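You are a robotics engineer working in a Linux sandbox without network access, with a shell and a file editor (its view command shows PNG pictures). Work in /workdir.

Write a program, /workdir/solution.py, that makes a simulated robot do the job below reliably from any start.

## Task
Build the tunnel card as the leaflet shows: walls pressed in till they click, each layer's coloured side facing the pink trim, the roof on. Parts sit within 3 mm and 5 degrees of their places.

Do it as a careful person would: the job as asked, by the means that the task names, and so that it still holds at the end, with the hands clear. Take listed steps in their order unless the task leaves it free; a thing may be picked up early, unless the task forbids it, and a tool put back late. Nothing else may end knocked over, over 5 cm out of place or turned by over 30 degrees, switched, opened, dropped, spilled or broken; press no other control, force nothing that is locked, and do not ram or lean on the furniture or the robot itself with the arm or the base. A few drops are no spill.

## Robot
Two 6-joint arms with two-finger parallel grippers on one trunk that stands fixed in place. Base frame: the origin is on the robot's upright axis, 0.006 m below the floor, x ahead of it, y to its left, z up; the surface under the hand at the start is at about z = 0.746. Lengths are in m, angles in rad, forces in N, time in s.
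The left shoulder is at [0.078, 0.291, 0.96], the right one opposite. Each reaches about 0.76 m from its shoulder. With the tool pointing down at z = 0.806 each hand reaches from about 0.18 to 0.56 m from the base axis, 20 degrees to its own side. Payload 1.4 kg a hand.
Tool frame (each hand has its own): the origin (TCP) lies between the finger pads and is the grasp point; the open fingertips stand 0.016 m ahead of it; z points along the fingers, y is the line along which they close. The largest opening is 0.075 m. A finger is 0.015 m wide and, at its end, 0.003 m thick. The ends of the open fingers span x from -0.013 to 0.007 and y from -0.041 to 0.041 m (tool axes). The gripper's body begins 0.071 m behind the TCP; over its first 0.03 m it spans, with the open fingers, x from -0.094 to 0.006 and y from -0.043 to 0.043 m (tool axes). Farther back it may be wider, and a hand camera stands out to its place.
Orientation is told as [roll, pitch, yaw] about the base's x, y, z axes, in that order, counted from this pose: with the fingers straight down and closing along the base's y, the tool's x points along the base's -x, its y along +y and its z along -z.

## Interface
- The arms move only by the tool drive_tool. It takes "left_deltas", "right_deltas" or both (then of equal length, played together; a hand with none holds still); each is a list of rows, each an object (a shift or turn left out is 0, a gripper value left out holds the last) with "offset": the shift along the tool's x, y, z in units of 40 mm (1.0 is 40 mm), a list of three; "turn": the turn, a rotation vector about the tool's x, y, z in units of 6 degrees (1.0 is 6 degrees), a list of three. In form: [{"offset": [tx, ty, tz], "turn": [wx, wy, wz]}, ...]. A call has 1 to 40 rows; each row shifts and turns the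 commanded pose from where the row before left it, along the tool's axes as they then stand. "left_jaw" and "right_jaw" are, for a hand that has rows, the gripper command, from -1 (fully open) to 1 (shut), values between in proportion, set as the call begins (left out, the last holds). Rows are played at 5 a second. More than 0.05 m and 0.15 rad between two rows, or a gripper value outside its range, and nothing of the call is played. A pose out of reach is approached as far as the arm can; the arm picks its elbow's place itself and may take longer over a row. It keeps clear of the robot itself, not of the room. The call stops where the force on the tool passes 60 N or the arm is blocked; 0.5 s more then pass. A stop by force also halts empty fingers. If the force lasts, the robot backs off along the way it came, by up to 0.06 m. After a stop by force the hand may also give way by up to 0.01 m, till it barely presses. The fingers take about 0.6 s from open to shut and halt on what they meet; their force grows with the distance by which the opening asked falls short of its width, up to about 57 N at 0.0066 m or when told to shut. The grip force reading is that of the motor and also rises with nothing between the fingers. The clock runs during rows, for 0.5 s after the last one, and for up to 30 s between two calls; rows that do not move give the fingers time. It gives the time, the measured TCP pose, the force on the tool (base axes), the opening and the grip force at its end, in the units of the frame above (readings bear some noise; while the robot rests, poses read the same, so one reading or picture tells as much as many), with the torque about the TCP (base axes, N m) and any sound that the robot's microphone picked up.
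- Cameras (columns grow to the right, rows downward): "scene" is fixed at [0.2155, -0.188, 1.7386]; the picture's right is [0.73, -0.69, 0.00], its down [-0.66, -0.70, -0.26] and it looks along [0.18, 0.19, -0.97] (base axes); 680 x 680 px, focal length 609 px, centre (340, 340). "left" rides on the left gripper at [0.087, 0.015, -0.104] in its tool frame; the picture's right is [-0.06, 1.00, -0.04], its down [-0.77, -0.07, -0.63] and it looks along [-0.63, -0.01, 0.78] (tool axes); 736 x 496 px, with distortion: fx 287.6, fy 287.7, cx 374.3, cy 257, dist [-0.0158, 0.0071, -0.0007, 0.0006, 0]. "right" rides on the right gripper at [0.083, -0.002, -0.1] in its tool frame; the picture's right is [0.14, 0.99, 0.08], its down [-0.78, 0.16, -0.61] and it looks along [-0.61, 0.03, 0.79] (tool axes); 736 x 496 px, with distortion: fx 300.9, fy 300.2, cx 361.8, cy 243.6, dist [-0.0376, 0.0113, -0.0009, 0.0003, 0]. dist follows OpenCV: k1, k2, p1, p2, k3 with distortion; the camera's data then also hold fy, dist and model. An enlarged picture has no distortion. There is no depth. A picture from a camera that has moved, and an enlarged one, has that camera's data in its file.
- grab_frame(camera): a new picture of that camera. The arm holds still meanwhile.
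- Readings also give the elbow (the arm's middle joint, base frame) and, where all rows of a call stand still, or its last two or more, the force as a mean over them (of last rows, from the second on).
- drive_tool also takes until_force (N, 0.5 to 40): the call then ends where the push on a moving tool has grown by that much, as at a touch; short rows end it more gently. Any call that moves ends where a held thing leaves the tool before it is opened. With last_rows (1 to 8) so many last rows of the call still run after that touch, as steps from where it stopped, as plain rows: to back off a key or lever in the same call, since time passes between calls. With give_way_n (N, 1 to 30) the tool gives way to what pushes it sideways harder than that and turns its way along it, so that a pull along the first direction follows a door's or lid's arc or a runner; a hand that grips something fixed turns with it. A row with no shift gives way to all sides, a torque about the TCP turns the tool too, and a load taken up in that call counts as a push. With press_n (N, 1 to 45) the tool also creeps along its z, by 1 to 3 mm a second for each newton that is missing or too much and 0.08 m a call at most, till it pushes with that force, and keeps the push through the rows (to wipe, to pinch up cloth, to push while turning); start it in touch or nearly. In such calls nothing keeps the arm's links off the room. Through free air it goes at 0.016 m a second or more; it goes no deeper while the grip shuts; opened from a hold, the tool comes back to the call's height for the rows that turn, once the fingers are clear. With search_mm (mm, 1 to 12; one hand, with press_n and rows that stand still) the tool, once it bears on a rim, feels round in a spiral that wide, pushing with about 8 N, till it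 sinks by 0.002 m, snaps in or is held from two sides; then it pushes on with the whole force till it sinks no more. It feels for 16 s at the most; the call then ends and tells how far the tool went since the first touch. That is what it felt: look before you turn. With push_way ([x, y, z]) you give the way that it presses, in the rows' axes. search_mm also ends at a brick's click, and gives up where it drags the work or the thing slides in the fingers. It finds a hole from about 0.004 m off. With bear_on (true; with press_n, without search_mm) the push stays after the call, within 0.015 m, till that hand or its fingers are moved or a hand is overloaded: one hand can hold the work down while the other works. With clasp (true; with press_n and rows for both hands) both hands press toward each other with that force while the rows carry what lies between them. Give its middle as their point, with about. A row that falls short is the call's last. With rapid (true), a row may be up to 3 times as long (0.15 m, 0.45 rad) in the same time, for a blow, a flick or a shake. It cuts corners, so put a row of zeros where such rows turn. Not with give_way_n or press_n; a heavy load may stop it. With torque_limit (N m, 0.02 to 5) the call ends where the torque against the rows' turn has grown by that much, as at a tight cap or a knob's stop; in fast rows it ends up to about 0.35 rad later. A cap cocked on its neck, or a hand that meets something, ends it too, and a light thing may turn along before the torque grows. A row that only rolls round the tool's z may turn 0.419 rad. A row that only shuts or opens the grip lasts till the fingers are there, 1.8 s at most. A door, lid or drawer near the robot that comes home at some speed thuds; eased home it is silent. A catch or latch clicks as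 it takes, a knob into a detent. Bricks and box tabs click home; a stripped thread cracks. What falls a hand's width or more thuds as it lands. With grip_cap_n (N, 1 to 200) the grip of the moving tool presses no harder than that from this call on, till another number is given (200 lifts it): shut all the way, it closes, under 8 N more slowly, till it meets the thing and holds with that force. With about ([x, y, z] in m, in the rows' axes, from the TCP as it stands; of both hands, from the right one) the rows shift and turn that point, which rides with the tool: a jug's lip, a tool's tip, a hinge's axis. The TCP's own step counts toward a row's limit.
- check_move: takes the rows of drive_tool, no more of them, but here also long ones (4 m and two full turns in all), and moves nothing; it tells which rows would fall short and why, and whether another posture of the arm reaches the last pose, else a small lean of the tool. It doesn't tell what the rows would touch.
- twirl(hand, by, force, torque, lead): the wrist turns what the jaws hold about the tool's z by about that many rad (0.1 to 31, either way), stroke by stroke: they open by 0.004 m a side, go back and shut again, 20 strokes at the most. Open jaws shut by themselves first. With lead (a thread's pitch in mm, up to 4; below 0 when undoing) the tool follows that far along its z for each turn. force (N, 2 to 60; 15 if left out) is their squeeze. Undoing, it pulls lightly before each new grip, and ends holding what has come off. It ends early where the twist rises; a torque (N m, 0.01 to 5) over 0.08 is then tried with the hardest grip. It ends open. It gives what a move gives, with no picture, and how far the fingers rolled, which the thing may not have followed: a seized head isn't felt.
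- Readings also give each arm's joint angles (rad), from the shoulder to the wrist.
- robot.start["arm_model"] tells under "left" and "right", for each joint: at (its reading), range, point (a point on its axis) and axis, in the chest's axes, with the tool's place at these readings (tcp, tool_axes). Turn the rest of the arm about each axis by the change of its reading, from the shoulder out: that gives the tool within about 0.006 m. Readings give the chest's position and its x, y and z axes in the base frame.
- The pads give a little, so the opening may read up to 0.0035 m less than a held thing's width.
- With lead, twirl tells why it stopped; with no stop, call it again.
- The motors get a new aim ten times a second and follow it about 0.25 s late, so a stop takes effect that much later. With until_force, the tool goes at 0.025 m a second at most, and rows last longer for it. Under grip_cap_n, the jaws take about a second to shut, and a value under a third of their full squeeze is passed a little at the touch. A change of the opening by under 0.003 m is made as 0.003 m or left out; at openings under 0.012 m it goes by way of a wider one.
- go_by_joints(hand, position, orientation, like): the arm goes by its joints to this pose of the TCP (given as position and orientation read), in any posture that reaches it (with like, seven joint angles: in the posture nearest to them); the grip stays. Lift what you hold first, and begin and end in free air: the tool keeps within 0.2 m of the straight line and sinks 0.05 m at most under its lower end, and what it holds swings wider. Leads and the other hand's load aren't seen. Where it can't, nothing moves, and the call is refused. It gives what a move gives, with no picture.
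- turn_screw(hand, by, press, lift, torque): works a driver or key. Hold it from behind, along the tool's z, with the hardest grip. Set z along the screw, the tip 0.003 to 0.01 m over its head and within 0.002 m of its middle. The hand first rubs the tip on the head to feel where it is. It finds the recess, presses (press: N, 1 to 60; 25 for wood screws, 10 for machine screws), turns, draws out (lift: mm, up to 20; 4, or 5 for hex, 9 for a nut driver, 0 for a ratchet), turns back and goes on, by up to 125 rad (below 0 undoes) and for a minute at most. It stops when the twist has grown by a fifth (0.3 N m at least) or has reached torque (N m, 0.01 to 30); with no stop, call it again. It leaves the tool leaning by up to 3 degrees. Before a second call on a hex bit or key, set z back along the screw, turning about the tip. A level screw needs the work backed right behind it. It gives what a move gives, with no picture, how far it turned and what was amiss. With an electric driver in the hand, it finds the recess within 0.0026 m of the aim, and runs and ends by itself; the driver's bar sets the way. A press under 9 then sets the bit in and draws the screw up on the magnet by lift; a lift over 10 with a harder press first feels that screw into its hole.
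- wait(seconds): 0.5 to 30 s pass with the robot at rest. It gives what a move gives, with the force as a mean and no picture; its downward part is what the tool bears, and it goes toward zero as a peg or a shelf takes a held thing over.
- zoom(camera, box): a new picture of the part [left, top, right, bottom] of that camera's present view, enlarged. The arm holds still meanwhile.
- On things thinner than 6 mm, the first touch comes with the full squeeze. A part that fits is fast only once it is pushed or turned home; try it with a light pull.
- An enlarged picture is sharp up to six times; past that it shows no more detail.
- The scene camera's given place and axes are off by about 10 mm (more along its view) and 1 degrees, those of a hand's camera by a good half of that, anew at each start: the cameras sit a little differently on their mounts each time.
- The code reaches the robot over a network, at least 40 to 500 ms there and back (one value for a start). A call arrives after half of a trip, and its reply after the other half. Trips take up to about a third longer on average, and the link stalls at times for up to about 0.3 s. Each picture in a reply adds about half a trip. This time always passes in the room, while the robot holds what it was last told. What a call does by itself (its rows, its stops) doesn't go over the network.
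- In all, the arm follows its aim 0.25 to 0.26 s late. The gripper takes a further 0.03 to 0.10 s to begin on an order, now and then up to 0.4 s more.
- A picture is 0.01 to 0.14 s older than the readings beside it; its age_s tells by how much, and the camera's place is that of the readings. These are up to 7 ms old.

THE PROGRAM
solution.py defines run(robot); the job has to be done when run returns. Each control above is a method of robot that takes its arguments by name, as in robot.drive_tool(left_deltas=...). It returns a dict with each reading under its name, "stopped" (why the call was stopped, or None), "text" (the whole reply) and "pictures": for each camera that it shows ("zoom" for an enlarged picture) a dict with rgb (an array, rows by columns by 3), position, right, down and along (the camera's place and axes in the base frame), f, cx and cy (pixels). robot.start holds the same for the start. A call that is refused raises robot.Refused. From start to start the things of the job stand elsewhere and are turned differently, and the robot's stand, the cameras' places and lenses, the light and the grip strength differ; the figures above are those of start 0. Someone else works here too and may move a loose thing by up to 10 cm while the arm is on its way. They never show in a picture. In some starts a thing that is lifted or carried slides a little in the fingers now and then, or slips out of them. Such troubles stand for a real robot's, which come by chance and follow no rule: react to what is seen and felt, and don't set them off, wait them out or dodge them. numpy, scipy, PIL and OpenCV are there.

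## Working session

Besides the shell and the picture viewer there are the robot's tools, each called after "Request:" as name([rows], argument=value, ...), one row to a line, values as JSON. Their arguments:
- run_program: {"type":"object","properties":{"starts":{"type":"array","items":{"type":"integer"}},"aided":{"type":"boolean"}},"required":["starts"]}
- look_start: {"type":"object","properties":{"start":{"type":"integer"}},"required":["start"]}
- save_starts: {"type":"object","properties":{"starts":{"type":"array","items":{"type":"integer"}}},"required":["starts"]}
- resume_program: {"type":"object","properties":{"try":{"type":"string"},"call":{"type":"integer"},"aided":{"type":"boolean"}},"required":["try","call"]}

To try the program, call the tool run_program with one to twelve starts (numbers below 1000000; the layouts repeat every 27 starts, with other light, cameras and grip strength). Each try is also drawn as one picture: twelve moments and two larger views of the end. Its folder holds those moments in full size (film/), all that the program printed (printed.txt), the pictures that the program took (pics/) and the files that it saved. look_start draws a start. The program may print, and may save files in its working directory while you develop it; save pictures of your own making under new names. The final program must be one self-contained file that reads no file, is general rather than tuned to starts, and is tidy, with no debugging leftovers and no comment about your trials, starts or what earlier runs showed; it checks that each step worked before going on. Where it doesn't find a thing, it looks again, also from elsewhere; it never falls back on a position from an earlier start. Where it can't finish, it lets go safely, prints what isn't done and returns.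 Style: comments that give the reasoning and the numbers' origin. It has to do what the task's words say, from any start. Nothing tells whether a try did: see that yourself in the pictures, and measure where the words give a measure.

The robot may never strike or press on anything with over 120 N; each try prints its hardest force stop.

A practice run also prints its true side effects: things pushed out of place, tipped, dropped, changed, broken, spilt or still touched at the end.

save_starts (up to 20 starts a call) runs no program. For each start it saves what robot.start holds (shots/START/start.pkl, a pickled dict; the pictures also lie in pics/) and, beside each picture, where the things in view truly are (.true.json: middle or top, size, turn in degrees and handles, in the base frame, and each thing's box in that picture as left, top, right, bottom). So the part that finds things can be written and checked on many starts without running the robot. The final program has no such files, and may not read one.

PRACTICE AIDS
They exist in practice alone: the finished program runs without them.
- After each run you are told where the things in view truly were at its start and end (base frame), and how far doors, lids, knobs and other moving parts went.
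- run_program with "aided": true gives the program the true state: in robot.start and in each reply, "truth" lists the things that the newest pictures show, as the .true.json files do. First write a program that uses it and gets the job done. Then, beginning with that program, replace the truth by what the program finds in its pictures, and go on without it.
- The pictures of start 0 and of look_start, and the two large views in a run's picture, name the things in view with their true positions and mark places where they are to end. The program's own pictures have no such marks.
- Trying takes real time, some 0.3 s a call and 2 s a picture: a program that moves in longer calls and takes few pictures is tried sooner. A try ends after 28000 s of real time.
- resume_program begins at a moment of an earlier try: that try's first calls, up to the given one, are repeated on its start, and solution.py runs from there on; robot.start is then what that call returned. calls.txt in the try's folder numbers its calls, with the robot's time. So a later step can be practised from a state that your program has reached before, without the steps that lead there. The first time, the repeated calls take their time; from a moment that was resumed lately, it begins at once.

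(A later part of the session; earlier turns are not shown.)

```bash
cd /workdir && ls && wc -l src/*.py && cat src/a_base.py src/b_shapes.py src/c_kit.py
```

```text
build.py
cal.pkl
cal2.pkl
dev
lg.sh
m.png
m2.png
m3.png
m4.png
mont.py
old
pics
runs
shots
sl.sh
solution.py
src
src_013
src_018
start0
tab.py
tab.txt
   70 src/a_base.py
   45 src/b_shapes.py
  112 src/c_kit.py
  315 src/d_vision.py
  206 src/e_arm.py
  222 src/f_cell.py
  143 src/g_find.py
  118 src/h_plan.py
  334 src/i_job.py
 1565 total
from collections import namedtuple
from functools import lru_cache
from itertools import permutations, product

import cv2
import numpy as np
from scipy.linalg import block_diag
from scipy.spatial.distance import cdist
from scipy.spatial.transform import Rotation

DEG = np.pi / 180


# ---------------------------------------------------------------------------------------------
# Poses are 4 x 4 matrices. A "step" is six numbers: a shift and a rotation vector.
# ---------------------------------------------------------------------------------------------

def pose(place=(0, 0, 0), turn=(0, 0, 0)):
    """The pose with this origin, turned by a rotation vector or matrix."""
    T = np.eye(4)
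    T[:3, :3] = turn if np.ndim(turn) == 2 else cv2.Rodrigues(np.array(turn, float))[0]
    T[:3, 3] = place
    return T


def inverse(T):
    return pose(-T[:3, :3].T @ T[:3, 3], T[:3, :3].T)


def stepped(T, step):
    """T after a step that is given in its own axes."""
    return T @ pose(step[:3], step[3:])


def step_between(A, B):
    D = inverse(A) @ B
    return np.r_[D[:3, 3], Rotation.from_matrix(D[:3, :3]).as_rotvec()]


def motion(frame, point):
    """The matrix that turns a small step of a frame into shift and turn of a point riding on it."""
    R = frame[:3, :3]
    return np.block([[R, np.cross(R.T, point - frame[:3, 3]).T], [np.zeros((3, 3)), R]])


def between(A, B, pace):
    """Poses on the straight way from A to B, B included; 4 mrad count as one millimetre."""
    step = step_between(A, B)
    count = int(max(np.linalg.norm(step[:3]), 250 * np.linalg.norm(step[3:])) / pace) + 1
    return [stepped(A, step * (i + 1) / count) for i in range(count)]


def scaled(T, factor):
    return pose(T[:3, 3] * factor, T[:3, :3])


def shifted(T, by):
    return pose(T[:3, 3] + by, T[:3, :3])


def turned(T, by):
    return pose(T[:3, 3], pose(turn=by)[:3, :3] @ T[:3, :3])


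def carry(T, points):
    return np.asarray(points) @ T[:3, :3].T + T[:3, 3]


def unit(v):
    return v / np.maximum(np.linalg.norm(v, axis=-1, keepdims=True), 1e-12)


class Shape:
    """A rigid part as its sharp edges (to match with pictures) and boxes (what it hides)."""

    def __init__(self):
        self.edges, self.boxes = [], []

    def edge(self, a, b, side_a, side_b, line=False):
        """An edge with the normals of the two faces that meet in it; or a printed thin line.
        The last column is, for one of many parallel edges, how far along x the next one lies."""
        self.edges.append(np.r_[a, b, side_a, side_b, line, 0])

    def prism(self, outline, low, high, axis=2, ends=(0, 1), sides=True):
        """Edges of an outline (anticlockwise round material) drawn out along an axis."""
        def lift(p, h):
            return np.roll([p[0], p[1], h], axis + 1)
        outline = np.array(outline, float)
        run = unit(np.roll(outline, -1, 0) - outline)
        out = [lift((d[1], -d[0]), 0) for d in run]
        for i, (p, q) in enumerate(zip(outline, np.roll(outline, -1, 0))):
            for end in ends:
                h = (low, high)[end]
                self.edge(lift(p, h), lift(q, h), out[i], lift((0, 0), 2 * end - 1))
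            if sides and out[i] @ out[i - 1] < 0.75:
                self.edge(lift(p, low), lift(p, high), out[i], out[i - 1])

    def box(self, x, y, dx, dy, low, high):
        self.boxes.append([x - dx / 2, y - dy / 2, low, x + dx / 2, y + dy / 2, high])

    def done(self):
        self.edges, self.boxes = np.array(self.edges), np.array(self.boxes)
        # Points on the edges of the box round it, to keep it clear of things when it is carried.
        self.low, self.high = self.edges[:, :3].min(0), self.edges[:, :3].max(0)
        marks = [np.linspace(a, b, int((b - a) / 8) + 2) for a, b in zip(self.low, self.high)]
        grid = np.stack(np.meshgrid(*marks), -1).reshape(-1, 3)
        self.hull = grid[((grid == self.low) | (grid == self.high)).sum(1) >= 2]
        return self


def oblong(x, y, dx, dy):
    return np.array([[-1, -1], [1, -1], [1, 1], [-1, 1]]) * [dx / 2, dy / 2] + [x, y]


UP = np.array([0.0, 0.0, 1.0])


# ---------------------------------------------------------------------------------------------
# The kit, as measured in close-up pictures. Board axes: the origin is the middle of the blue
# top, x points away from the pink trim, y to the robot's left, z up. Kits differ in size but
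# not in proportion, so lengths on the board are in the kit's own millimetres (a grid square
# is 20); how long these are is found from the arms' motion.
# ---------------------------------------------------------------------------------------------

BASE_TOP, SLOT_FLOOR, SLOT_X, SLOT_Y = 12, 4, 10, 63      # slots of 51 x 13 for walls of 50 x 12
WALL_HEIGHT, GROOVE_PITCH = 105, 9.8                      # grooves 3.9 wide for layers 3 thick
LAYER_WIDTH, LAYER_HEIGHT = 121, 90
ROOF_POCKET = 6                                           # how far the roof sinks over the walls
# The leaflet's order, from the rearmost groove forward: name, window and the colour of the band
# along the top of the front (red, green, blue).
LAYERS = [("orange", None, (183, 115, 93)), ("purple", "frame", (90, 66, 136)),
          ("teal", "frame", (32, 94, 99)), ("pink", "frame", (154, 62, 101)),
          ("cream", "oval", (152, 147, 143))]
LAYER_STANDS = [(-85, 190), (0, 190), (90, 190), (-80, -190), (5, -190)]
WALL_STANDS = [(20, 315), (-40, -315)]
ROOF_STAND = (95, -220, 8)
TABLE = -8


def board_shape():
    """The board with its grid and the stands for the parts."""
    s = Shape()
    s.prism(oblong(0, 0, 299.4, 719.6), TABLE, 0, ends=(1,), sides=False)
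    for x in range(-140, 141, 20):
        s.edge((x, -350, 0), (x, 350, 0), UP, UP, line=True)
    for y in range(-350, 351, 20):
        s.edge((-140, y, 0), (140, y, 0), UP, UP, line=True)
    blocks = [(*c, 10, 20) for stand in LAYER_STANDS for c in oblong(*stand, 14, 76)]
    blocks += [(*c, 20, 10) for stand in WALL_STANDS for c in oblong(*stand, 27, 23)]
    for block in blocks:
        s.prism(oblong(*block), 0, 17.6, ends=(1,))
        s.box(*block, 0, 18)
    for y in (-40, 40):
        s.box(ROOF_STAND[0], ROOF_STAND[1] + y, 60, 8, 0, 8)
    return s.done()


def base_shape():
    """A plate with two slots; as it is laid out, its axes are those of the board."""
    s = Shape()
    s.prism(oblong(2, 0, 84, 156), 0, BASE_TOP)
    s.edge((-23.7, -70, BASE_TOP), (-23.7, 70, BASE_TOP), UP, UP)      # the trim's straight side
    s.box(2, 0, 84, 156, 0, SLOT_FLOOR)
    for piece in ((2, 0, 84, 113), (2, 73.75, 84, 8.5), (2, -73.75, 84, 8.5),
                  (-27.75, 0, 24.5, 156), (39.75, 0, 8.5, 156)):
        s.box(*piece, 0, BASE_TOP)
    for y in (-SLOT_Y, SLOT_Y):
        for top in (SLOT_FLOOR, BASE_TOP):
            s.prism(oblong(SLOT_X, y, 51, 13)[::-1], 0, top, ends=(1,), sides=False)
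    return s.done()


def wall_shape():
    """Five grooves in either face; the origin is in the middle of its foot."""
    s = Shape()
    face = [(-25, -6)]
    for x in np.arange(-2, 3) * GROOVE_PITCH:
        face += [(x - 1.93, -6), (x - 1.93, -2), (x + 1.93, -2), (x + 1.93, -6)]
    face = np.array(face + [(25, -6)])
    s.prism(np.r_[face, -face], 0, WALL_HEIGHT)
    for edge in s.edges:
        edge[13] = 3.9 * (edge[2] != edge[5] and abs(edge[0]) < 24)
    s.box(0, 0, 50, 4, 0, WALL_HEIGHT)
    for a, b in zip(face[0::4, 0], face[1::4, 0]):
        s.box((a + b) / 2, 0, b - a, 12, 0, WALL_HEIGHT)
    return s.done()


def layer_shape(window):
    """The coloured side faces -x; the origin is in the middle of its foot."""
    s = Shape()
    y, z = LAYER_WIDTH / 2, LAYER_HEIGHT
    s.prism([(2.5 - y, 0), (y - 2.5, 0), (y, 2.5), (y, z), (-y, z), (-y, 2.5)], -1.47, 1.47, axis=0)
    s.box(0, 0, 2.94, LAYER_WIDTH, 0, z)
    if window == "oval":
        t = -np.arange(32) * np.pi / 16
        s.prism(np.c_[47 * np.cos(t), 46 + 32 * np.sin(t)], -1.47, 1.47, axis=0)
    if window == "frame":
        for x in (-1.47, 1.47):
            for a, b in (((-44, 77), (44, 77)), ((-50.5, 50), (-50.5, 70)), ((50.5, 50), (50.5, 70))):
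                s.edge((x, *a), (x, *b), (x, 0, 0), (x, 0, 0))
    return s.done()


def roof_shape():
    """A frame round a window; the origin is in the middle of its underside."""
    s = Shape()
    s.prism(oblong(0, 0, 59, 150), 0, 12)
    window = np.array([(20.8, 47), (20.8, -47), (17.8, -50), (-17.8, -50)])
    s.prism(np.r_[window, -window], 0, 12, sides=False)
    for side in (-1, 1):
        s.box(side * 25.15, 0, 8.7, 150, 0, 12)
        s.box(0, side * 62.5, 59, 25, 0, 12)
    return s.done()


def finger_shape(opening):
    """The fingers' outline as their own camera sees it (tool axes, true millimetres)."""
    s = Shape()
    outline = np.array([(5.8, 22.8, -47.8), (5.6, 21.5, -44), (5.7, 8.6, -13.5), (5.5, 7.5, -10.3),
                        (5.5, 2.9, 15.5), (6, 1.8, 16.2), (4.7, 0, 16.5), (-5.2, 0, 16.5),
                        (-16.2, 0, 4.7), (-26.1, 0.6, -6.3), (-50, 2.1, -33)])
    for side in (-1, 1):
        line = (outline + [0, opening / 2, 0]) * [1, side, 1]
        for a, b in zip(line, line[1:]):
            s.edge(a, b, (1, 0, 0), (1, 0, 0))
    return s.done()
```

```bash
cd /workdir && cat src/d_vision.py src/e_arm.py
```

```text
# ---------------------------------------------------------------------------------------------
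# Seeing. The parts' edges are laid over the pictures and the poses of parts and cameras are
# adjusted till they agree. The board is the reference, so no reading of the arms enters.
# ---------------------------------------------------------------------------------------------

class Body:
    """Something with a pose on the board, and with what is expected of that pose."""

    def __init__(self, T, shape=None, name=""):
        self.shape, self.name = shape, name
        self.expect(T, 5, 3)

    def expect(self, T, mm, degrees, pivot=np.eye(4)):
        """Start from T, which may be off by so much along and about the body's own axes, or
        those of a pivot on it. The slack's columns are these six steps."""
        self.T = self.expected = T
        sizes = np.r_[np.broadcast_to(mm, 3), np.broadcast_to(degrees, 3) * DEG]
        self.slack = motion(pivot, np.zeros(3)) * sizes


class View(Body):
    """A picture, freed of its distortion, and its camera's pose (x right, y down, z ahead)."""

    def __init__(self, T, data):
        super().__init__(T)
        rgb, self.f = data["rgb"], np.array([data["f"], data.get("fy", data["f"])])
        self.centre = np.array([data["cx"], data["cy"]]) - 0.5      # counted from pixel middles
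        self.size = np.array(rgb.shape[1::-1])
        self.usable = np.zeros(rgb.shape[:2], np.uint8)
        self.usable[4:-4, 4:-4] = 1
        if data.get("dist") is not None:
            K = np.diag([*self.f, 1.0])
            K[:2, 2] = self.centre
            u, v = cv2.initUndistortRectifyMap(K, np.array(data["dist"], float), None, K,
                                               tuple(self.size), cv2.CV_32F)
            rgb = cv2.remap(rgb, u, v, cv2.INTER_CUBIC, borderMode=cv2.BORDER_REPLICATE)
            self.usable &= cv2.remap(self.usable, u, v, cv2.INTER_NEAREST)
        self.rgb = cv2.GaussianBlur(rgb.astype(np.float32), (0, 0), 0.6)
        self.edge_maps = {}
        self.src = data.get("src")  # DEV

    def project(self, p):
        return p[..., :2] / np.maximum(p[..., 2:], 5) * self.f + self.centre

    def pixel(self, uv):
        """Row and column; what lies outside falls on the rim, which is never usable."""
        uv = np.clip(uv + 0.5, 0, self.size - 1).astype(np.intp)
        return uv[..., 1], uv[..., 0]

    def cover(self, centres, radii):
        """Leave out where these balls are seen: the robot is in the way there."""
        centres = carry(inverse(self.T), centres)
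        ahead = centres[:, 2] > radii + 15
        centres, radii = centres[ahead], radii[ahead]
        sizes = self.f[0] * (radii + 2) * np.linalg.norm(centres, axis=1) / centres[:, 2] ** 2
        for (u, v), size in zip(self.project(centres), sizes):
            cv2.circle(self.usable, (int(u), int(v)), int(size), 0, -1)

    def edge_map(self, blur):
        """For eight directions, how near each pixel is to a clear edge across that direction."""
        if blur not in self.edge_maps:
            smooth = cv2.GaussianBlur(self.rgb, (0, 0), 0.8)
            gx, gy = (cv2.Sobel(smooth, cv2.CV_32F, *d, scale=1 / 8) for d in ((1, 0), (0, 1)))
            a, b = (gx * gx - gy * gy).sum(2), (2 * gx * gy).sum(2)
            power = np.hypot(a, b)
            layers = []
            for angle in np.arange(8) * np.pi / 4:
                along = np.maximum((a * np.cos(angle) + b * np.sin(angle)) / (power + 60), 0)
                near = cv2.dilate(np.float32(along ** 2 * self.usable), np.ones((blur | 1,) * 2))
                layers.append(cv2.GaussianBlur(near, (0, 0), blur / 2))
            layers = np.stack(layers, 2)
            self.edge_maps[blur] = (layers - 0.5 * layers.mean(2, keepdims=True)) \
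                * self.usable[..., None]
        return self.edge_maps[blur]


def hidden(points, eye, bodies):
    """Which points (board axes) have one of the bodies between them and the eye."""
    ray = unit(eye - points)
    result = np.zeros(len(points), bool)
    for body in bodies:
        p = carry(inverse(body.T), points)[:, None]
        d = 1 / (ray @ body.T[:3, :3] + 1e-9)[:, None]
        a = (body.shape.boxes[:, :3] + 0.05 - p) * d
        b = (body.shape.boxes[:, 3:] - 0.05 - p) * d
        enter, leave = np.minimum(a, b).max(2), np.maximum(a, b).min(2)
        short = enter < np.linalg.norm(eye - points, axis=1)[:, None]
        result |= ((enter < leave) & (leave > 0) & short).any(1)
    return result


def edge_points(body, view, bodies, gap=7):
    """Points every few pixels on the body's visible edges: place in the body's axes, the
    edge's normal in the picture, and the edge's number."""
    e = body.shape.edges
    M = inverse(view.T) @ body.T
    eye = inverse(M)[:3, 3]
    run = e[:, 3:6] - e[:, :3]
    length = np.linalg.norm(run, axis=1)
    # Points are laid densely in space and then thinned to even gaps in the picture.
    count = np.ceil(length / np.clip(length / 40, 0.6, 2.5)).astype(int)
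    which = np.repeat(np.arange(len(e)), count)
    first = np.cumsum(count) - count
    dp = (run / count[:, None])[which]
    p = e[which, :3] + dp * (np.arange(len(which)) - first[which] + 0.5)[:, None]
    pc = carry(M, p)
    uv = view.project(pc)
    duv = view.project(carry(M, p + dp / 2)) - view.project(carry(M, p - dp / 2))
    pixels = np.minimum(np.linalg.norm(duv, axis=1), 50)
    gone = np.cumsum(pixels)
    gone -= (gone - pixels)[first][which]
    left = gone[first + count - 1][which] - gone
    gaps = gap * (1 + 1.5 * e[which, 12:].any(1))
    keep = np.floor((gone - left) / 2 / gaps) > np.floor(((gone - left) / 2 - pixels) / gaps)
    keep &= (np.minimum(gone - pixels / 2, left + pixels / 2) > 1.5) & (pc[:, 2] > 20)
    keep &= view.usable[view.pixel(uv)] > 0
    p, uv, normal, which = p[keep], uv[keep], unit(duv[keep, ::-1] * [1, -1]), which[keep]
    sight = unit(eye - p)
    keep = np.maximum((sight * e[which, 6:9]).sum(1), (sight * e[which, 9:12]).sum(1)) > 0.03
    apart = view.project(carry(M, p + e[which, 13:] * [1, 0, 0])) - uv
    keep &= (e[which, 13] == 0) | (np.abs((apart * normal).sum(1)) > 2)
    keep[keep] = ~hidden(carry(body.T, p[keep]), view.T[:3, 3], bodies)
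    return p[keep], normal[keep], which[keep]


def find_edges(view, uv, normal, line, reach):
    """How far along its normal the picture's edge lies from each point, and how clear it is."""
    s = np.arange(-reach - 4, reach + 4.1, 0.5)
    along = normal[:, ::-1] * [-1, 1]
    profile = 0
    for side in (-1.3, 0, 1.3):
        at = uv + along * side * (1 + line[:, None])
        at = np.float32(at[:, None] + normal[:, None] * s[:, None])
        profile += cv2.remap(view.rgb, at[..., 0], at[..., 1], cv2.INTER_CUBIC,
                             borderMode=cv2.BORDER_REPLICATE) / 3
    # An edge is a step in colour; a grid line is brighter than both its sides.
    step = np.linalg.norm(profile[:, 6:-2] - profile[:, 2:-6], axis=2) / 2
    grey = profile.mean(2)
    ridge = 2 * (grey[:, 4:-4] - (grey[:, :-8] + grey[:, 8:]) / 2)
    ridge = np.where(np.abs(grey[:, :-8] - grey[:, 8:]) < 20, ridge, 0)
    strength, s = np.where(line[:, None] > 0, ridge, step), s[5:-5]
    before, here, after = strength[:, :-2], strength[:, 1:-1], strength[:, 2:]
    clear = np.maximum(here, 0) ** 2 / (here ** 2 + 8 ** 2)
    merit = (here >= before) * (here > after) * clear * np.maximum(here, 0) ** 0.3
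    best = np.arange(len(uv)), (merit * np.exp(-(s / reach) ** 2)).argmax(1)
    before, here, after = before[best], here[best], after[best]
    shift = s[best[1]] + 0.25 * (after - before) / np.maximum(2 * here - before - after, 1e-3)
    return shift, clear[best] * (merit[best] > 0)


def slopes(body, view, points):
    """Where these points lie in the picture, and how far (px) a step of the body or of the
    camera moves them across their edges."""
    p, normal, _ = points
    M = inverse(view.T) @ body.T
    pc = carry(M, p)
    g = normal * view.f / pc[:, 2:]
    g = np.c_[g, -(g * pc[:, :2]).sum(1) / pc[:, 2]]
    gb = g @ M[:3, :3]
    return view.project(pc), np.c_[gb, np.cross(p, gb)], -np.c_[g, np.cross(pc, g)]


def importance(by_body, slack):
    """Weights for edge points, larger for the few that alone fix some direction of the pose."""
    J = by_body @ slack
    leverage = (J @ np.linalg.inv(J.T @ J + 100 * np.eye(6)) * J).sum(1)
    return 0.5 + 0.5 * leverage * len(J) / (leverage.sum() + 1e-9)


def fit(views, bodies, matched, free, reaches=(6, 4, 2.5, 1.5)):
    """Adjust the poses of the free bodies and views till the edges of the matched bodies lie
    on those in the pictures. Gives, for each matched body, the share of its edges found."""
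    slot = {b: slice(6 * i, 6 * i + 6) for i, b in enumerate(free)}
    hold = block_diag(*(np.linalg.inv(b.slack @ b.slack.T) for b in free))
    for reach in reaches:
        groups = [(b, v, edge_points(b, v, bodies)) for b in matched for v in views]
        groups = [group for group in groups if len(group[2][0])]
        if not groups:
            return dict.fromkeys(matched, 0.0)
        for _ in range(2):
            columns = []
            for body, view, points in groups:
                uv, by_body, by_view = slopes(body, view, points)
                line = body.shape.edges[points[2], 12]
                rows = np.zeros((len(uv), len(hold)))
                for thing, change in ((body, by_body), (view, by_view)):
                    if thing in slot:
                        rows[:, slot[thing]] = change
                columns.append((rows, by_body, np.where(line, -1, matched.index(body)),
                                *find_edges(view, uv, points[1], line, reach)))
            J, by_body, owner, shift, clear = map(np.concatenate, zip(*columns))
            back = np.concatenate([step_between(b.T, b.expected) for b in free])
            step = np.zeros(len(hold))
            # Far-off matches lose their say. Neighbouring points err alike, so each one is
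            # counted as good to a pixel only.
            for width in np.array([1, 0.7, 0.5, 0.4, 0.4]) * reach:
                weight = clear / (1 + ((shift - J @ step) / width) ** 2) ** 2
                step = np.linalg.solve(J.T @ (J * weight[:, None]) + hold,
                                       J.T @ (weight * shift) + hold @ back)
            for body in free:
                body.T = stepped(body.T, step[slot[body]])
    found, shares = (np.abs(shift - J @ step) < 1) & (clear > 0.3), {}
    for i, body in enumerate(matched):
        weight = importance(by_body[owner == i], body.slack)
        shares[body] = weight @ found[owner == i] / (weight.sum() + 5)
    return shares


def colours(view):
    """Hue (degrees) and saturation (0 to 1) of each pixel."""
    hsv = cv2.cvtColor(cv2.GaussianBlur(view.rgb, (0, 0), 1) + 4, cv2.COLOR_RGB2HSV)
    return hsv[..., 0], hsv[..., 1]


def place_by_colour(view, bodies, mm, degrees, random):
    """A first rough pose of a camera that may be far off: try many poses of the board, keep
    those that lay its blue top and pink trim best on these colours, and narrow in on them."""
    hue, saturation = colours(view)
    blue = (np.abs(hue - 224) < 24) * np.clip((saturation - 0.17) / 0.1, 0, 1)
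    pink = (np.abs((hue + 20) % 360 - 180) > 155) * np.clip((saturation - 0.25) / 0.15, 0, 1)
    maps = np.float32(np.dstack([2 * blue - 1, 2 * pink - 1]) * view.usable[..., None])
    x, y = (g.ravel() for g in np.meshgrid(np.arange(-175, 176, 17.5), np.arange(-385, 386, 17.5)))
    on_board = (np.abs(x) < 150) & (np.abs(y) < 360)
    on_base = (np.abs(x - 2) < 42) & (np.abs(y) < 78)
    tops = np.r_[bodies[0].shape.boxes, bodies[1].shape.boxes]
    tops = np.c_[(tops[:, :2] + tops[:, 3:5]) / 2, tops[:, 5]]
    trim = [(-31, y, 12) for y in range(-63, 64, 7)]
    points = np.r_[np.c_[x, y, 12 * on_base], tops, trim]
    # The base, the holders and the trim are small but they alone fix the board's long axis.
    weight = np.r_[np.where(on_base, -3, 2 * on_board - 1), [-2] * len(tops), [3] * len(trim)]
    channel = np.r_[[0] * (len(x) + len(tops)), [1] * len(trim)]
    start, mean = inverse(view.T), np.zeros(6)
    spread = np.diag(np.r_[np.broadcast_to(mm, 3), np.broadcast_to(degrees, 3) * DEG] ** 2)
    for blur in (9, 7, 5, 4, 3, 3, 2, 2, 2, 1.5, 1.5, 1.5):
        seen = ~hidden(points, view.T[:3, 3], bodies)
        steps = random.multivariate_normal(mean, spread, 3000 if blur > 6 else 700)
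        turns = start[:3, :3] @ Rotation.from_rotvec(steps[:, 3:]).as_matrix()
        p = points[seen] @ turns.transpose(0, 2, 1) + carry(start, steps[:, :3])[:, None]
        value = cv2.GaussianBlur(maps, (0, 0), blur)[(*view.pixel(view.project(p)),
                                                      channel[seen])]
        best = steps[np.argsort(value @ weight[seen])[-40:]]
        spread = 1.5 * np.cov(best.T) + 0.2 * np.outer(best.mean(0) - mean, best.mean(0) - mean)
        mean = best.mean(0)
        view.T = inverse(stepped(start, mean))


def edge_scores(body, views, bodies, poses, blur, most=140):
    """How well the body's edges, as now visible, would lie on edges at each of these poses."""
    total, count = np.zeros(len(poses)), 20
    for view in views:
        points = edge_points(body, view, bodies, gap=4)
        weight = np.cumsum(importance(slopes(body, view, points)[1], body.slack))
        chosen = np.searchsorted(weight, np.arange(0, len(weight) - 0.5, max(len(weight) / most, 1)))
        p, normal = points[0][chosen], points[1][chosen]
        way = np.rint(np.arctan2(normal[:, 1], normal[:, 0]) / np.pi * 8).astype(int) % 8
        M = np.float32(inverse(view.T) @ poses)
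        at = view.project(np.float32(p) @ M[:, :3, :3].transpose(0, 2, 1) + M[:, None, :3, 3])
        total += view.edge_map(blur)[(*view.pixel(at), way)].sum(1)
        count += len(p)
    return total / count


def search(body, views, bodies, random, blurs=(8, 6, 4, 3, 2, 2)):
    """Move the body to where its edges fit best within its slack: for errors too large for fit."""
    mean, spread = np.zeros(6), body.slack @ body.slack.T
    body.T = body.expected
    for blur in blurs:
        steps = random.multivariate_normal(mean, spread, 1500)
        poses = np.tile(np.eye(4), (len(steps), 1, 1))
        poses[:, :3, :3] = Rotation.from_rotvec(steps[:, 3:]).as_matrix()
        poses[:, :3, 3] = steps[:, :3]
        score = edge_scores(body, views, bodies, body.expected @ poses, blur)
        score -= 0.002 * (np.linalg.solve(body.slack, steps.T) ** 2).sum(0)
        best = steps[np.argsort(score)[-40:]]
        mean, spread = best.mean(0), 1.7 * np.cov(best.T)
        body.T = stepped(body.expected, best[-1])


def locate(body, views, bodies, random, enough=0.8, searches=2):
    """Fit a body where it is expected; if that leaves edges unexplained, search round it too."""
    results = [(fit(views, bodies, [body], [body], (4, 2.5, 1.5))[body], body.T)]
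    for blurs in [(3, 2, 2)] + [(6, 4, 3, 2, 2)] * (searches - 1):
        if max(found for found, _ in results) < enough:
            search(body, views, bodies, random, blurs)
            results.append((fit(views, bodies, [body], [body], (4, 2.5, 1.5))[body], body.T))
    found, body.T = max(results, key=lambda result: result[0])
    LOG('  locate', body.name, np.array([r[0] for r in results]), SIX(body.T), SIX(inverse(body.expected) @ body.T))  # DEV
    return found


def hunt(body, views, bodies, starts, shifts):
    """Look for a body at each of these poses, moved by each of these shifts."""
    leads, results = [], []
    for T in starts:
        body.expect(T, 3, 3)
        poses = np.tile(T, (len(shifts), 1, 1))
        poses[:, :3, 3] += shifts
        score = edge_scores(body, views, bodies, poses, 3)
        leads.append((score.max(), poses[score.argmax()]))
    for score, T in sorted(leads, key=lambda lead: -lead[0])[:5]:
        body.expect(T, 3, 3)
        results.append((fit(views, bodies, [body], [body], (4, 2.5, 1.5))[body], body.T))
        LOG('  hunt', body.name, score, results[-1][0], SIX(body.T))  # DEV
    found, body.T = max(results, key=lambda result: result[0])
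    return found


def all_round(poses, radius, degrees):
    """Starts and shifts for a hunt on level ground round these poses."""
    marks, fine = np.arange(-(radius // 50), radius // 50 + 1) * 50, np.arange(-24, 25, 3.0)
    return ([shifted(turned(T, yaw * DEG * UP), (x, y, 0))
             for T, x, y, yaw in product(poses, marks, marks, range(-degrees, degrees + 1, 6))],
            list(product(fine, fine, [0])))


# ---------------------------------------------------------------------------------------------
# The arms. Their readings are off by degrees, so each picture of the board from a hand is also
# used to learn where that arm truly is for given readings.
# ---------------------------------------------------------------------------------------------

class Trouble(Exception):
    """A step did not work; the state of things has to be looked at anew."""


# The chain of robot.start["arm_model"], with the upper arm upright, the forearm level and the
# tool pointing down (mm, in the arm's own plane).
SQUARE = np.array([0, 0, 90, 90, 90, 0]) * DEG
PIVOTS = np.array([(60, 0, 919), (80, 0, 960), (80, 0, 1224), (325, 0, 1284), (325, 0, 1210),
                   (325, 0, 1175)], float)
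TOOL_DOWN = np.diag([-1.0, 1.0, -1.0])
UPPER_ARM, FOREARM, FOREARM_RISE = 264, np.hypot(245, 60), np.arctan2(60, 245)
# Rough places and masses (kg) of the links, and the sag (rad per N m) that their weight causes.
LINKS = np.array([(80, 0, 1090, 1.4), (210, 0, 1270, 1), (345, 0, 1240, 0.45),
                  (325, 0, 1190, 0.35), (325, 0, 1130, 0.6)])
SAG = np.array([0, 1, 0.7, 8, 13, 0]) / 1000
# How far each motor falls behind its command (rad per N m), as the readings show under load.
GIVE = np.array([3, 2.6, 2.3, 77, 85, 85]) / 1000


@lru_cache(None)
def hand_balls(opening):
    """Balls (x, y, z, radius; tool axes, true mm) that fill out the fingers and the gripper."""
    balls = []
    for z in (15, 11, 7, 2, -4, -11, -20, -30, -40):
        r = np.interp(z, (-44, -12, 16), (21.5, 8, 2.8)) / 2
        back = np.interp(z, (-45, -35, -20, 16), (-94, -65, -43, -7))
        for x in np.linspace(back + r, 6 - r, int((6 - back) / (2 * r + 2)) + 1):
            balls += [(x, side * (opening / 2 + r), z, r) for side in (-1, 1)]
    wide = max(43, opening / 2 + 24) - 13
    balls += [(x, y, -63, 15) for x in np.linspace(-81, -7, 5) for y in np.linspace(-wide, wide, 5)]
    return np.array(balls + [(-44, 0, z, 31) for z in (-95, -120, -145)] + [(-84, 0, -88, 17)])


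class Arm:
    """One arm. Tool poses that go in and out are true poses in board axes."""

    def __init__(self, cell, name):
        self.cell, self.name = cell, name
        self.side = 1 if name == "left" else -1
        self.axes = np.array([(0, 0, -self.side), (0, 1, 0), (0, 1, 0), (0, 1, 0),
                              (self.side, 0, 0), (0, 0, self.side)], float)
        self.limits = np.delete(cell.robot.start["arm_model"][name]["range"], 2, 0)
        self.mount = inverse(self.reading()) @ camera_pose(cell.robot.start["pictures"][name])
        self.command = self.reading()   # the sum of all rows so far; the tool trails it
        # Learnt errors: of the arm's foot, the joints' zeros, their sag, and the tool.
        self.errors = np.zeros((4, 6))
        self.rest = np.zeros(6)         # what these leave unexplained in the latest picture
        self.held = self.grip = self.width = None       # a part, its pose in the hand, its width

    # ----- geometry

    def chain(self, q):
        """The tool's pose (robot's base frame, mm) and each link's motion for joint angles."""
        T, links = pose((0, 300 * self.side, 0)), []
        for pivot, axis, angle in zip(PIVOTS, self.axes, q - SQUARE):
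            R = cv2.Rodrigues(axis * angle)[0]
            T = T @ pose(pivot - R @ pivot, R)
            links.append(T)
        links = np.array(links)
        pivots = np.einsum("nij,nj->ni", links[:, :3, :3], PIVOTS) + links[:, :3, 3]
        axes = np.einsum("nij,nj->ni", links[:, :3, :3], self.axes)
        masses = np.einsum("nij,nj->ni", links[1:, :3, :3], LINKS[:, :3]) + links[1:, :3, 3]
        levers = masses[None] - pivots[:, None]
        turning = levers[..., 0] * axes[:, 1:2] - levers[..., 1] * axes[:, :1]
        loads = np.triu(turning, -1) @ LINKS[:, 3] * 9.81e-3
        return T @ pose((281, 0, 1043.7), TOOL_DOWN), pivots, axes, loads

    def solve(self, T):
        """Joint angles (elbow up) for a tool pose, and the millimetres of reach to spare."""
        wrist = carry(T, (-44, 0, -166.3)) - (60, 300 * self.side, 960)
        heading = np.arctan2(wrist[1], wrist[0])
        out = np.array([np.cos(heading), np.sin(heading), 0])
        x, y, z = T[:3, :3].T
        lean, pitch = np.arcsin(z[1] * out[0] - z[0] * out[1]), np.arctan2(z @ out, -z[2])
        r, h = wrist @ out - 20 - 74 * np.sin(pitch), wrist[2] + 74 * np.cos(pitch)
        bend = (r * r + h * h - UPPER_ARM ** 2 - FOREARM ** 2) / (2 * UPPER_ARM * FOREARM)
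        bend = np.arccos(np.clip(bend, -1, 1))
        lift = np.arctan2(r, h) - np.arctan2(FOREARM * np.sin(bend),
                                             UPPER_ARM + FOREARM * np.cos(bend))
        inward = -out * np.cos(pitch) - UP * np.sin(pitch)
        q = [-self.side * heading, lift, bend + FOREARM_RISE,
             np.pi - pitch - lift - bend - FOREARM_RISE, np.pi / 2 + self.side * lean,
             self.side * np.arctan2(y @ inward, x @ inward)]
        return np.array(q), UPPER_ARM + FOREARM - np.hypot(r, h)

    def reading(self):
        state = self.cell.state
        R = Rotation.from_euler("xyz", state[self.name + "_orientation"]).as_matrix()
        return pose(np.array(state[self.name + "_position"]) * 1000, R @ TOOL_DOWN)

    def opening(self):
        return self.cell.state[self.name + "_opening"] * 1000

    def sighted(self):
        return any(arm is self for arm, _, _ in self.cell.sightings)

    def foot(self):
        """The robot's base frame as this arm has it, in board axes and true millimetres."""
        shoulder = pose((60, 300 * self.side, 960))
        return stepped(self.cell.stand @ shoulder, self.errors[0]) @ inverse(shoulder)

    def joint_errors(self, q):
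        return self.errors[1] + (SAG + self.errors[2]) * self.chain(q)[3]

    def tool(self):
        """Where the tool is now."""
        q = self.solve(self.reading())[0]
        T = self.foot() @ self.chain(q + self.joint_errors(q))[0]
        return scaled(stepped(T, self.errors[3] + self.rest), 1 / self.cell.scale)

    def joints_for(self, T):
        """The joint readings at which the tool is at T, and how freely the arm gets there: the
        reach to spare in mm, where a joint 0.01 rad from its limit counts as 1.5 mm."""
        T = scaled(T, self.cell.scale) @ inverse(stepped(np.eye(4), self.errors[3] + self.rest))
        q, spare = self.solve(inverse(self.foot()) @ T)
        q = q - self.joint_errors(q - self.errors[1])
        return q, min(spare, 150 * np.r_[q - self.limits[:, 0], self.limits[:, 1] - q].min())

    def camera(self, T=None):
        return (self.tool() if T is None else T) @ scaled(self.mount, 1 / self.cell.scale)

    def hand(self, T, opening):
        """Centres and radii of balls that fill out the hand and its camera with the tool at T."""
        housing = carry(self.mount, (0, 0, -13))
        stalk = np.linspace((-15, 0, housing[2]), housing, 7)
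        hand = np.r_[hand_balls(round(opening)), np.c_[stalk, [7] * 6 + [19]]] / self.cell.scale
        return carry(T, hand[:, :3]), hand[:, 3]

    def balls(self, T=None, opening=None):
        """The same for the whole arm; as it stands now, unless told otherwise."""
        T = self.tool() if T is None else T
        centres, radii = self.hand(T, self.opening() if opening is None else opening)
        pivots = self.chain(self.joints_for(T)[0])[1]
        limbs = np.r_[np.linspace(*pivots[1:3], 6), np.linspace(*pivots[2:4], 7), pivots[4:5]]
        return (np.r_[centres, carry(self.foot(), limbs) / self.cell.scale],
                np.r_[radii, [45] * 13, 60])

    # ----- moving

    def drive(self, steps, opening=None, **options):
        if opening is not None:
            options[self.name + "_jaw"] = float(np.clip(1 - opening / 37.5, -1, 1))
        options[self.name + "_deltas"] = [{"offset": (step[:3] / 40).tolist(),
                                           "turn": (step[3:] / (6 * DEG)).tolist()} for step in steps]
        stopped = self.cell.note(self.cell.robot.drive_tool(**options))["stopped"]
        if stopped:
            self.command = self.reading()
            raise Trouble(f"the {self.name} arm was {stopped}")
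        for step in steps:
            self.command = stepped(self.command, step)

    def set_jaws(self, opening, **options):
        self.drive(np.zeros((4, 6)), opening, **options)

    def follow(self, aims, start, opening=None):
        """Drive through these poses, given as readings, counting the rows from the start pose."""
        aims = [start] + [T for A, B in zip([start] + aims, aims) for T in between(A, B, 36)]
        steps = [step_between(A, B) for A, B in zip(aims, aims[1:])]
        for first in range(0, len(steps), 39):
            self.drive(steps[first:first + 39] + [np.zeros(6)], opening)

    def move(self, *poses, pace=30, nudge=False, opening=None):
        """Drive the tool through these poses, at so many mm a row; it ends about 2 mm off.
        A nudge adds the way from here to there to the command, and so keeps earlier corrections."""
        aims = [self.chain(self.joints_for(T)[0])[0]
                for A, B in zip((self.tool(), *poses), poses) for T in between(A, B, pace)]
        self.follow(aims, self.reading() if nudge else self.command, opening)

    def bear_down(self, T, point, forces):
        """With the tool stopped at T, push straight down through a point with each of these
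        forces in turn. The wrist is thirty times as soft as the shoulder, so a command straight
        down would push sideways too; each joint is sent as far ahead as it will give.
        Tells how far from T the tool has got."""
        q = self.joints_for(T)[0]
        pivots, axes = self.chain(q + self.joint_errors(q))[1:3]
        levers = np.cross(axes, pivots - carry(inverse(self.foot()), point * self.cell.scale))
        loads = np.outer(forces, levers[:, 2] / 1000)
        self.follow([self.chain(q + (GIVE + SAG) * load)[0] for load in loads], self.command)
        return np.linalg.norm((self.reading() - self.chain(q + SAG * loads[-1])[0])[:3, 3])

    def settle(self, T, within=1.3):
        """The soft joints stop short or go too far, so what is left is driven again."""
        for _ in range(4):
            step = step_between(self.tool(), T)
            if np.linalg.norm(step * [1, 1, 1, 60, 60, 60]) < within:
                return
            self.move(stepped(self.tool(), 0.8 * step), nudge=True)


def camera_pose(data):
    R = Rotation.from_matrix(np.c_[data["right"], data["down"], data["along"]]).as_matrix()
    return pose(np.array(data["position"]) * 1000, R)


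def pointing(tilt, towards, flip=False):
    """Tool axes with the fingers tilted from straight down towards a compass direction (degrees
    from x). The camera trails below the fingers, or with flip it rides above them."""
    R = Rotation.from_euler("ZY", (towards, -tilt), degrees=True).as_matrix() @ TOOL_DOWN
    return R * [-1, -1, 1] if flip else R
```

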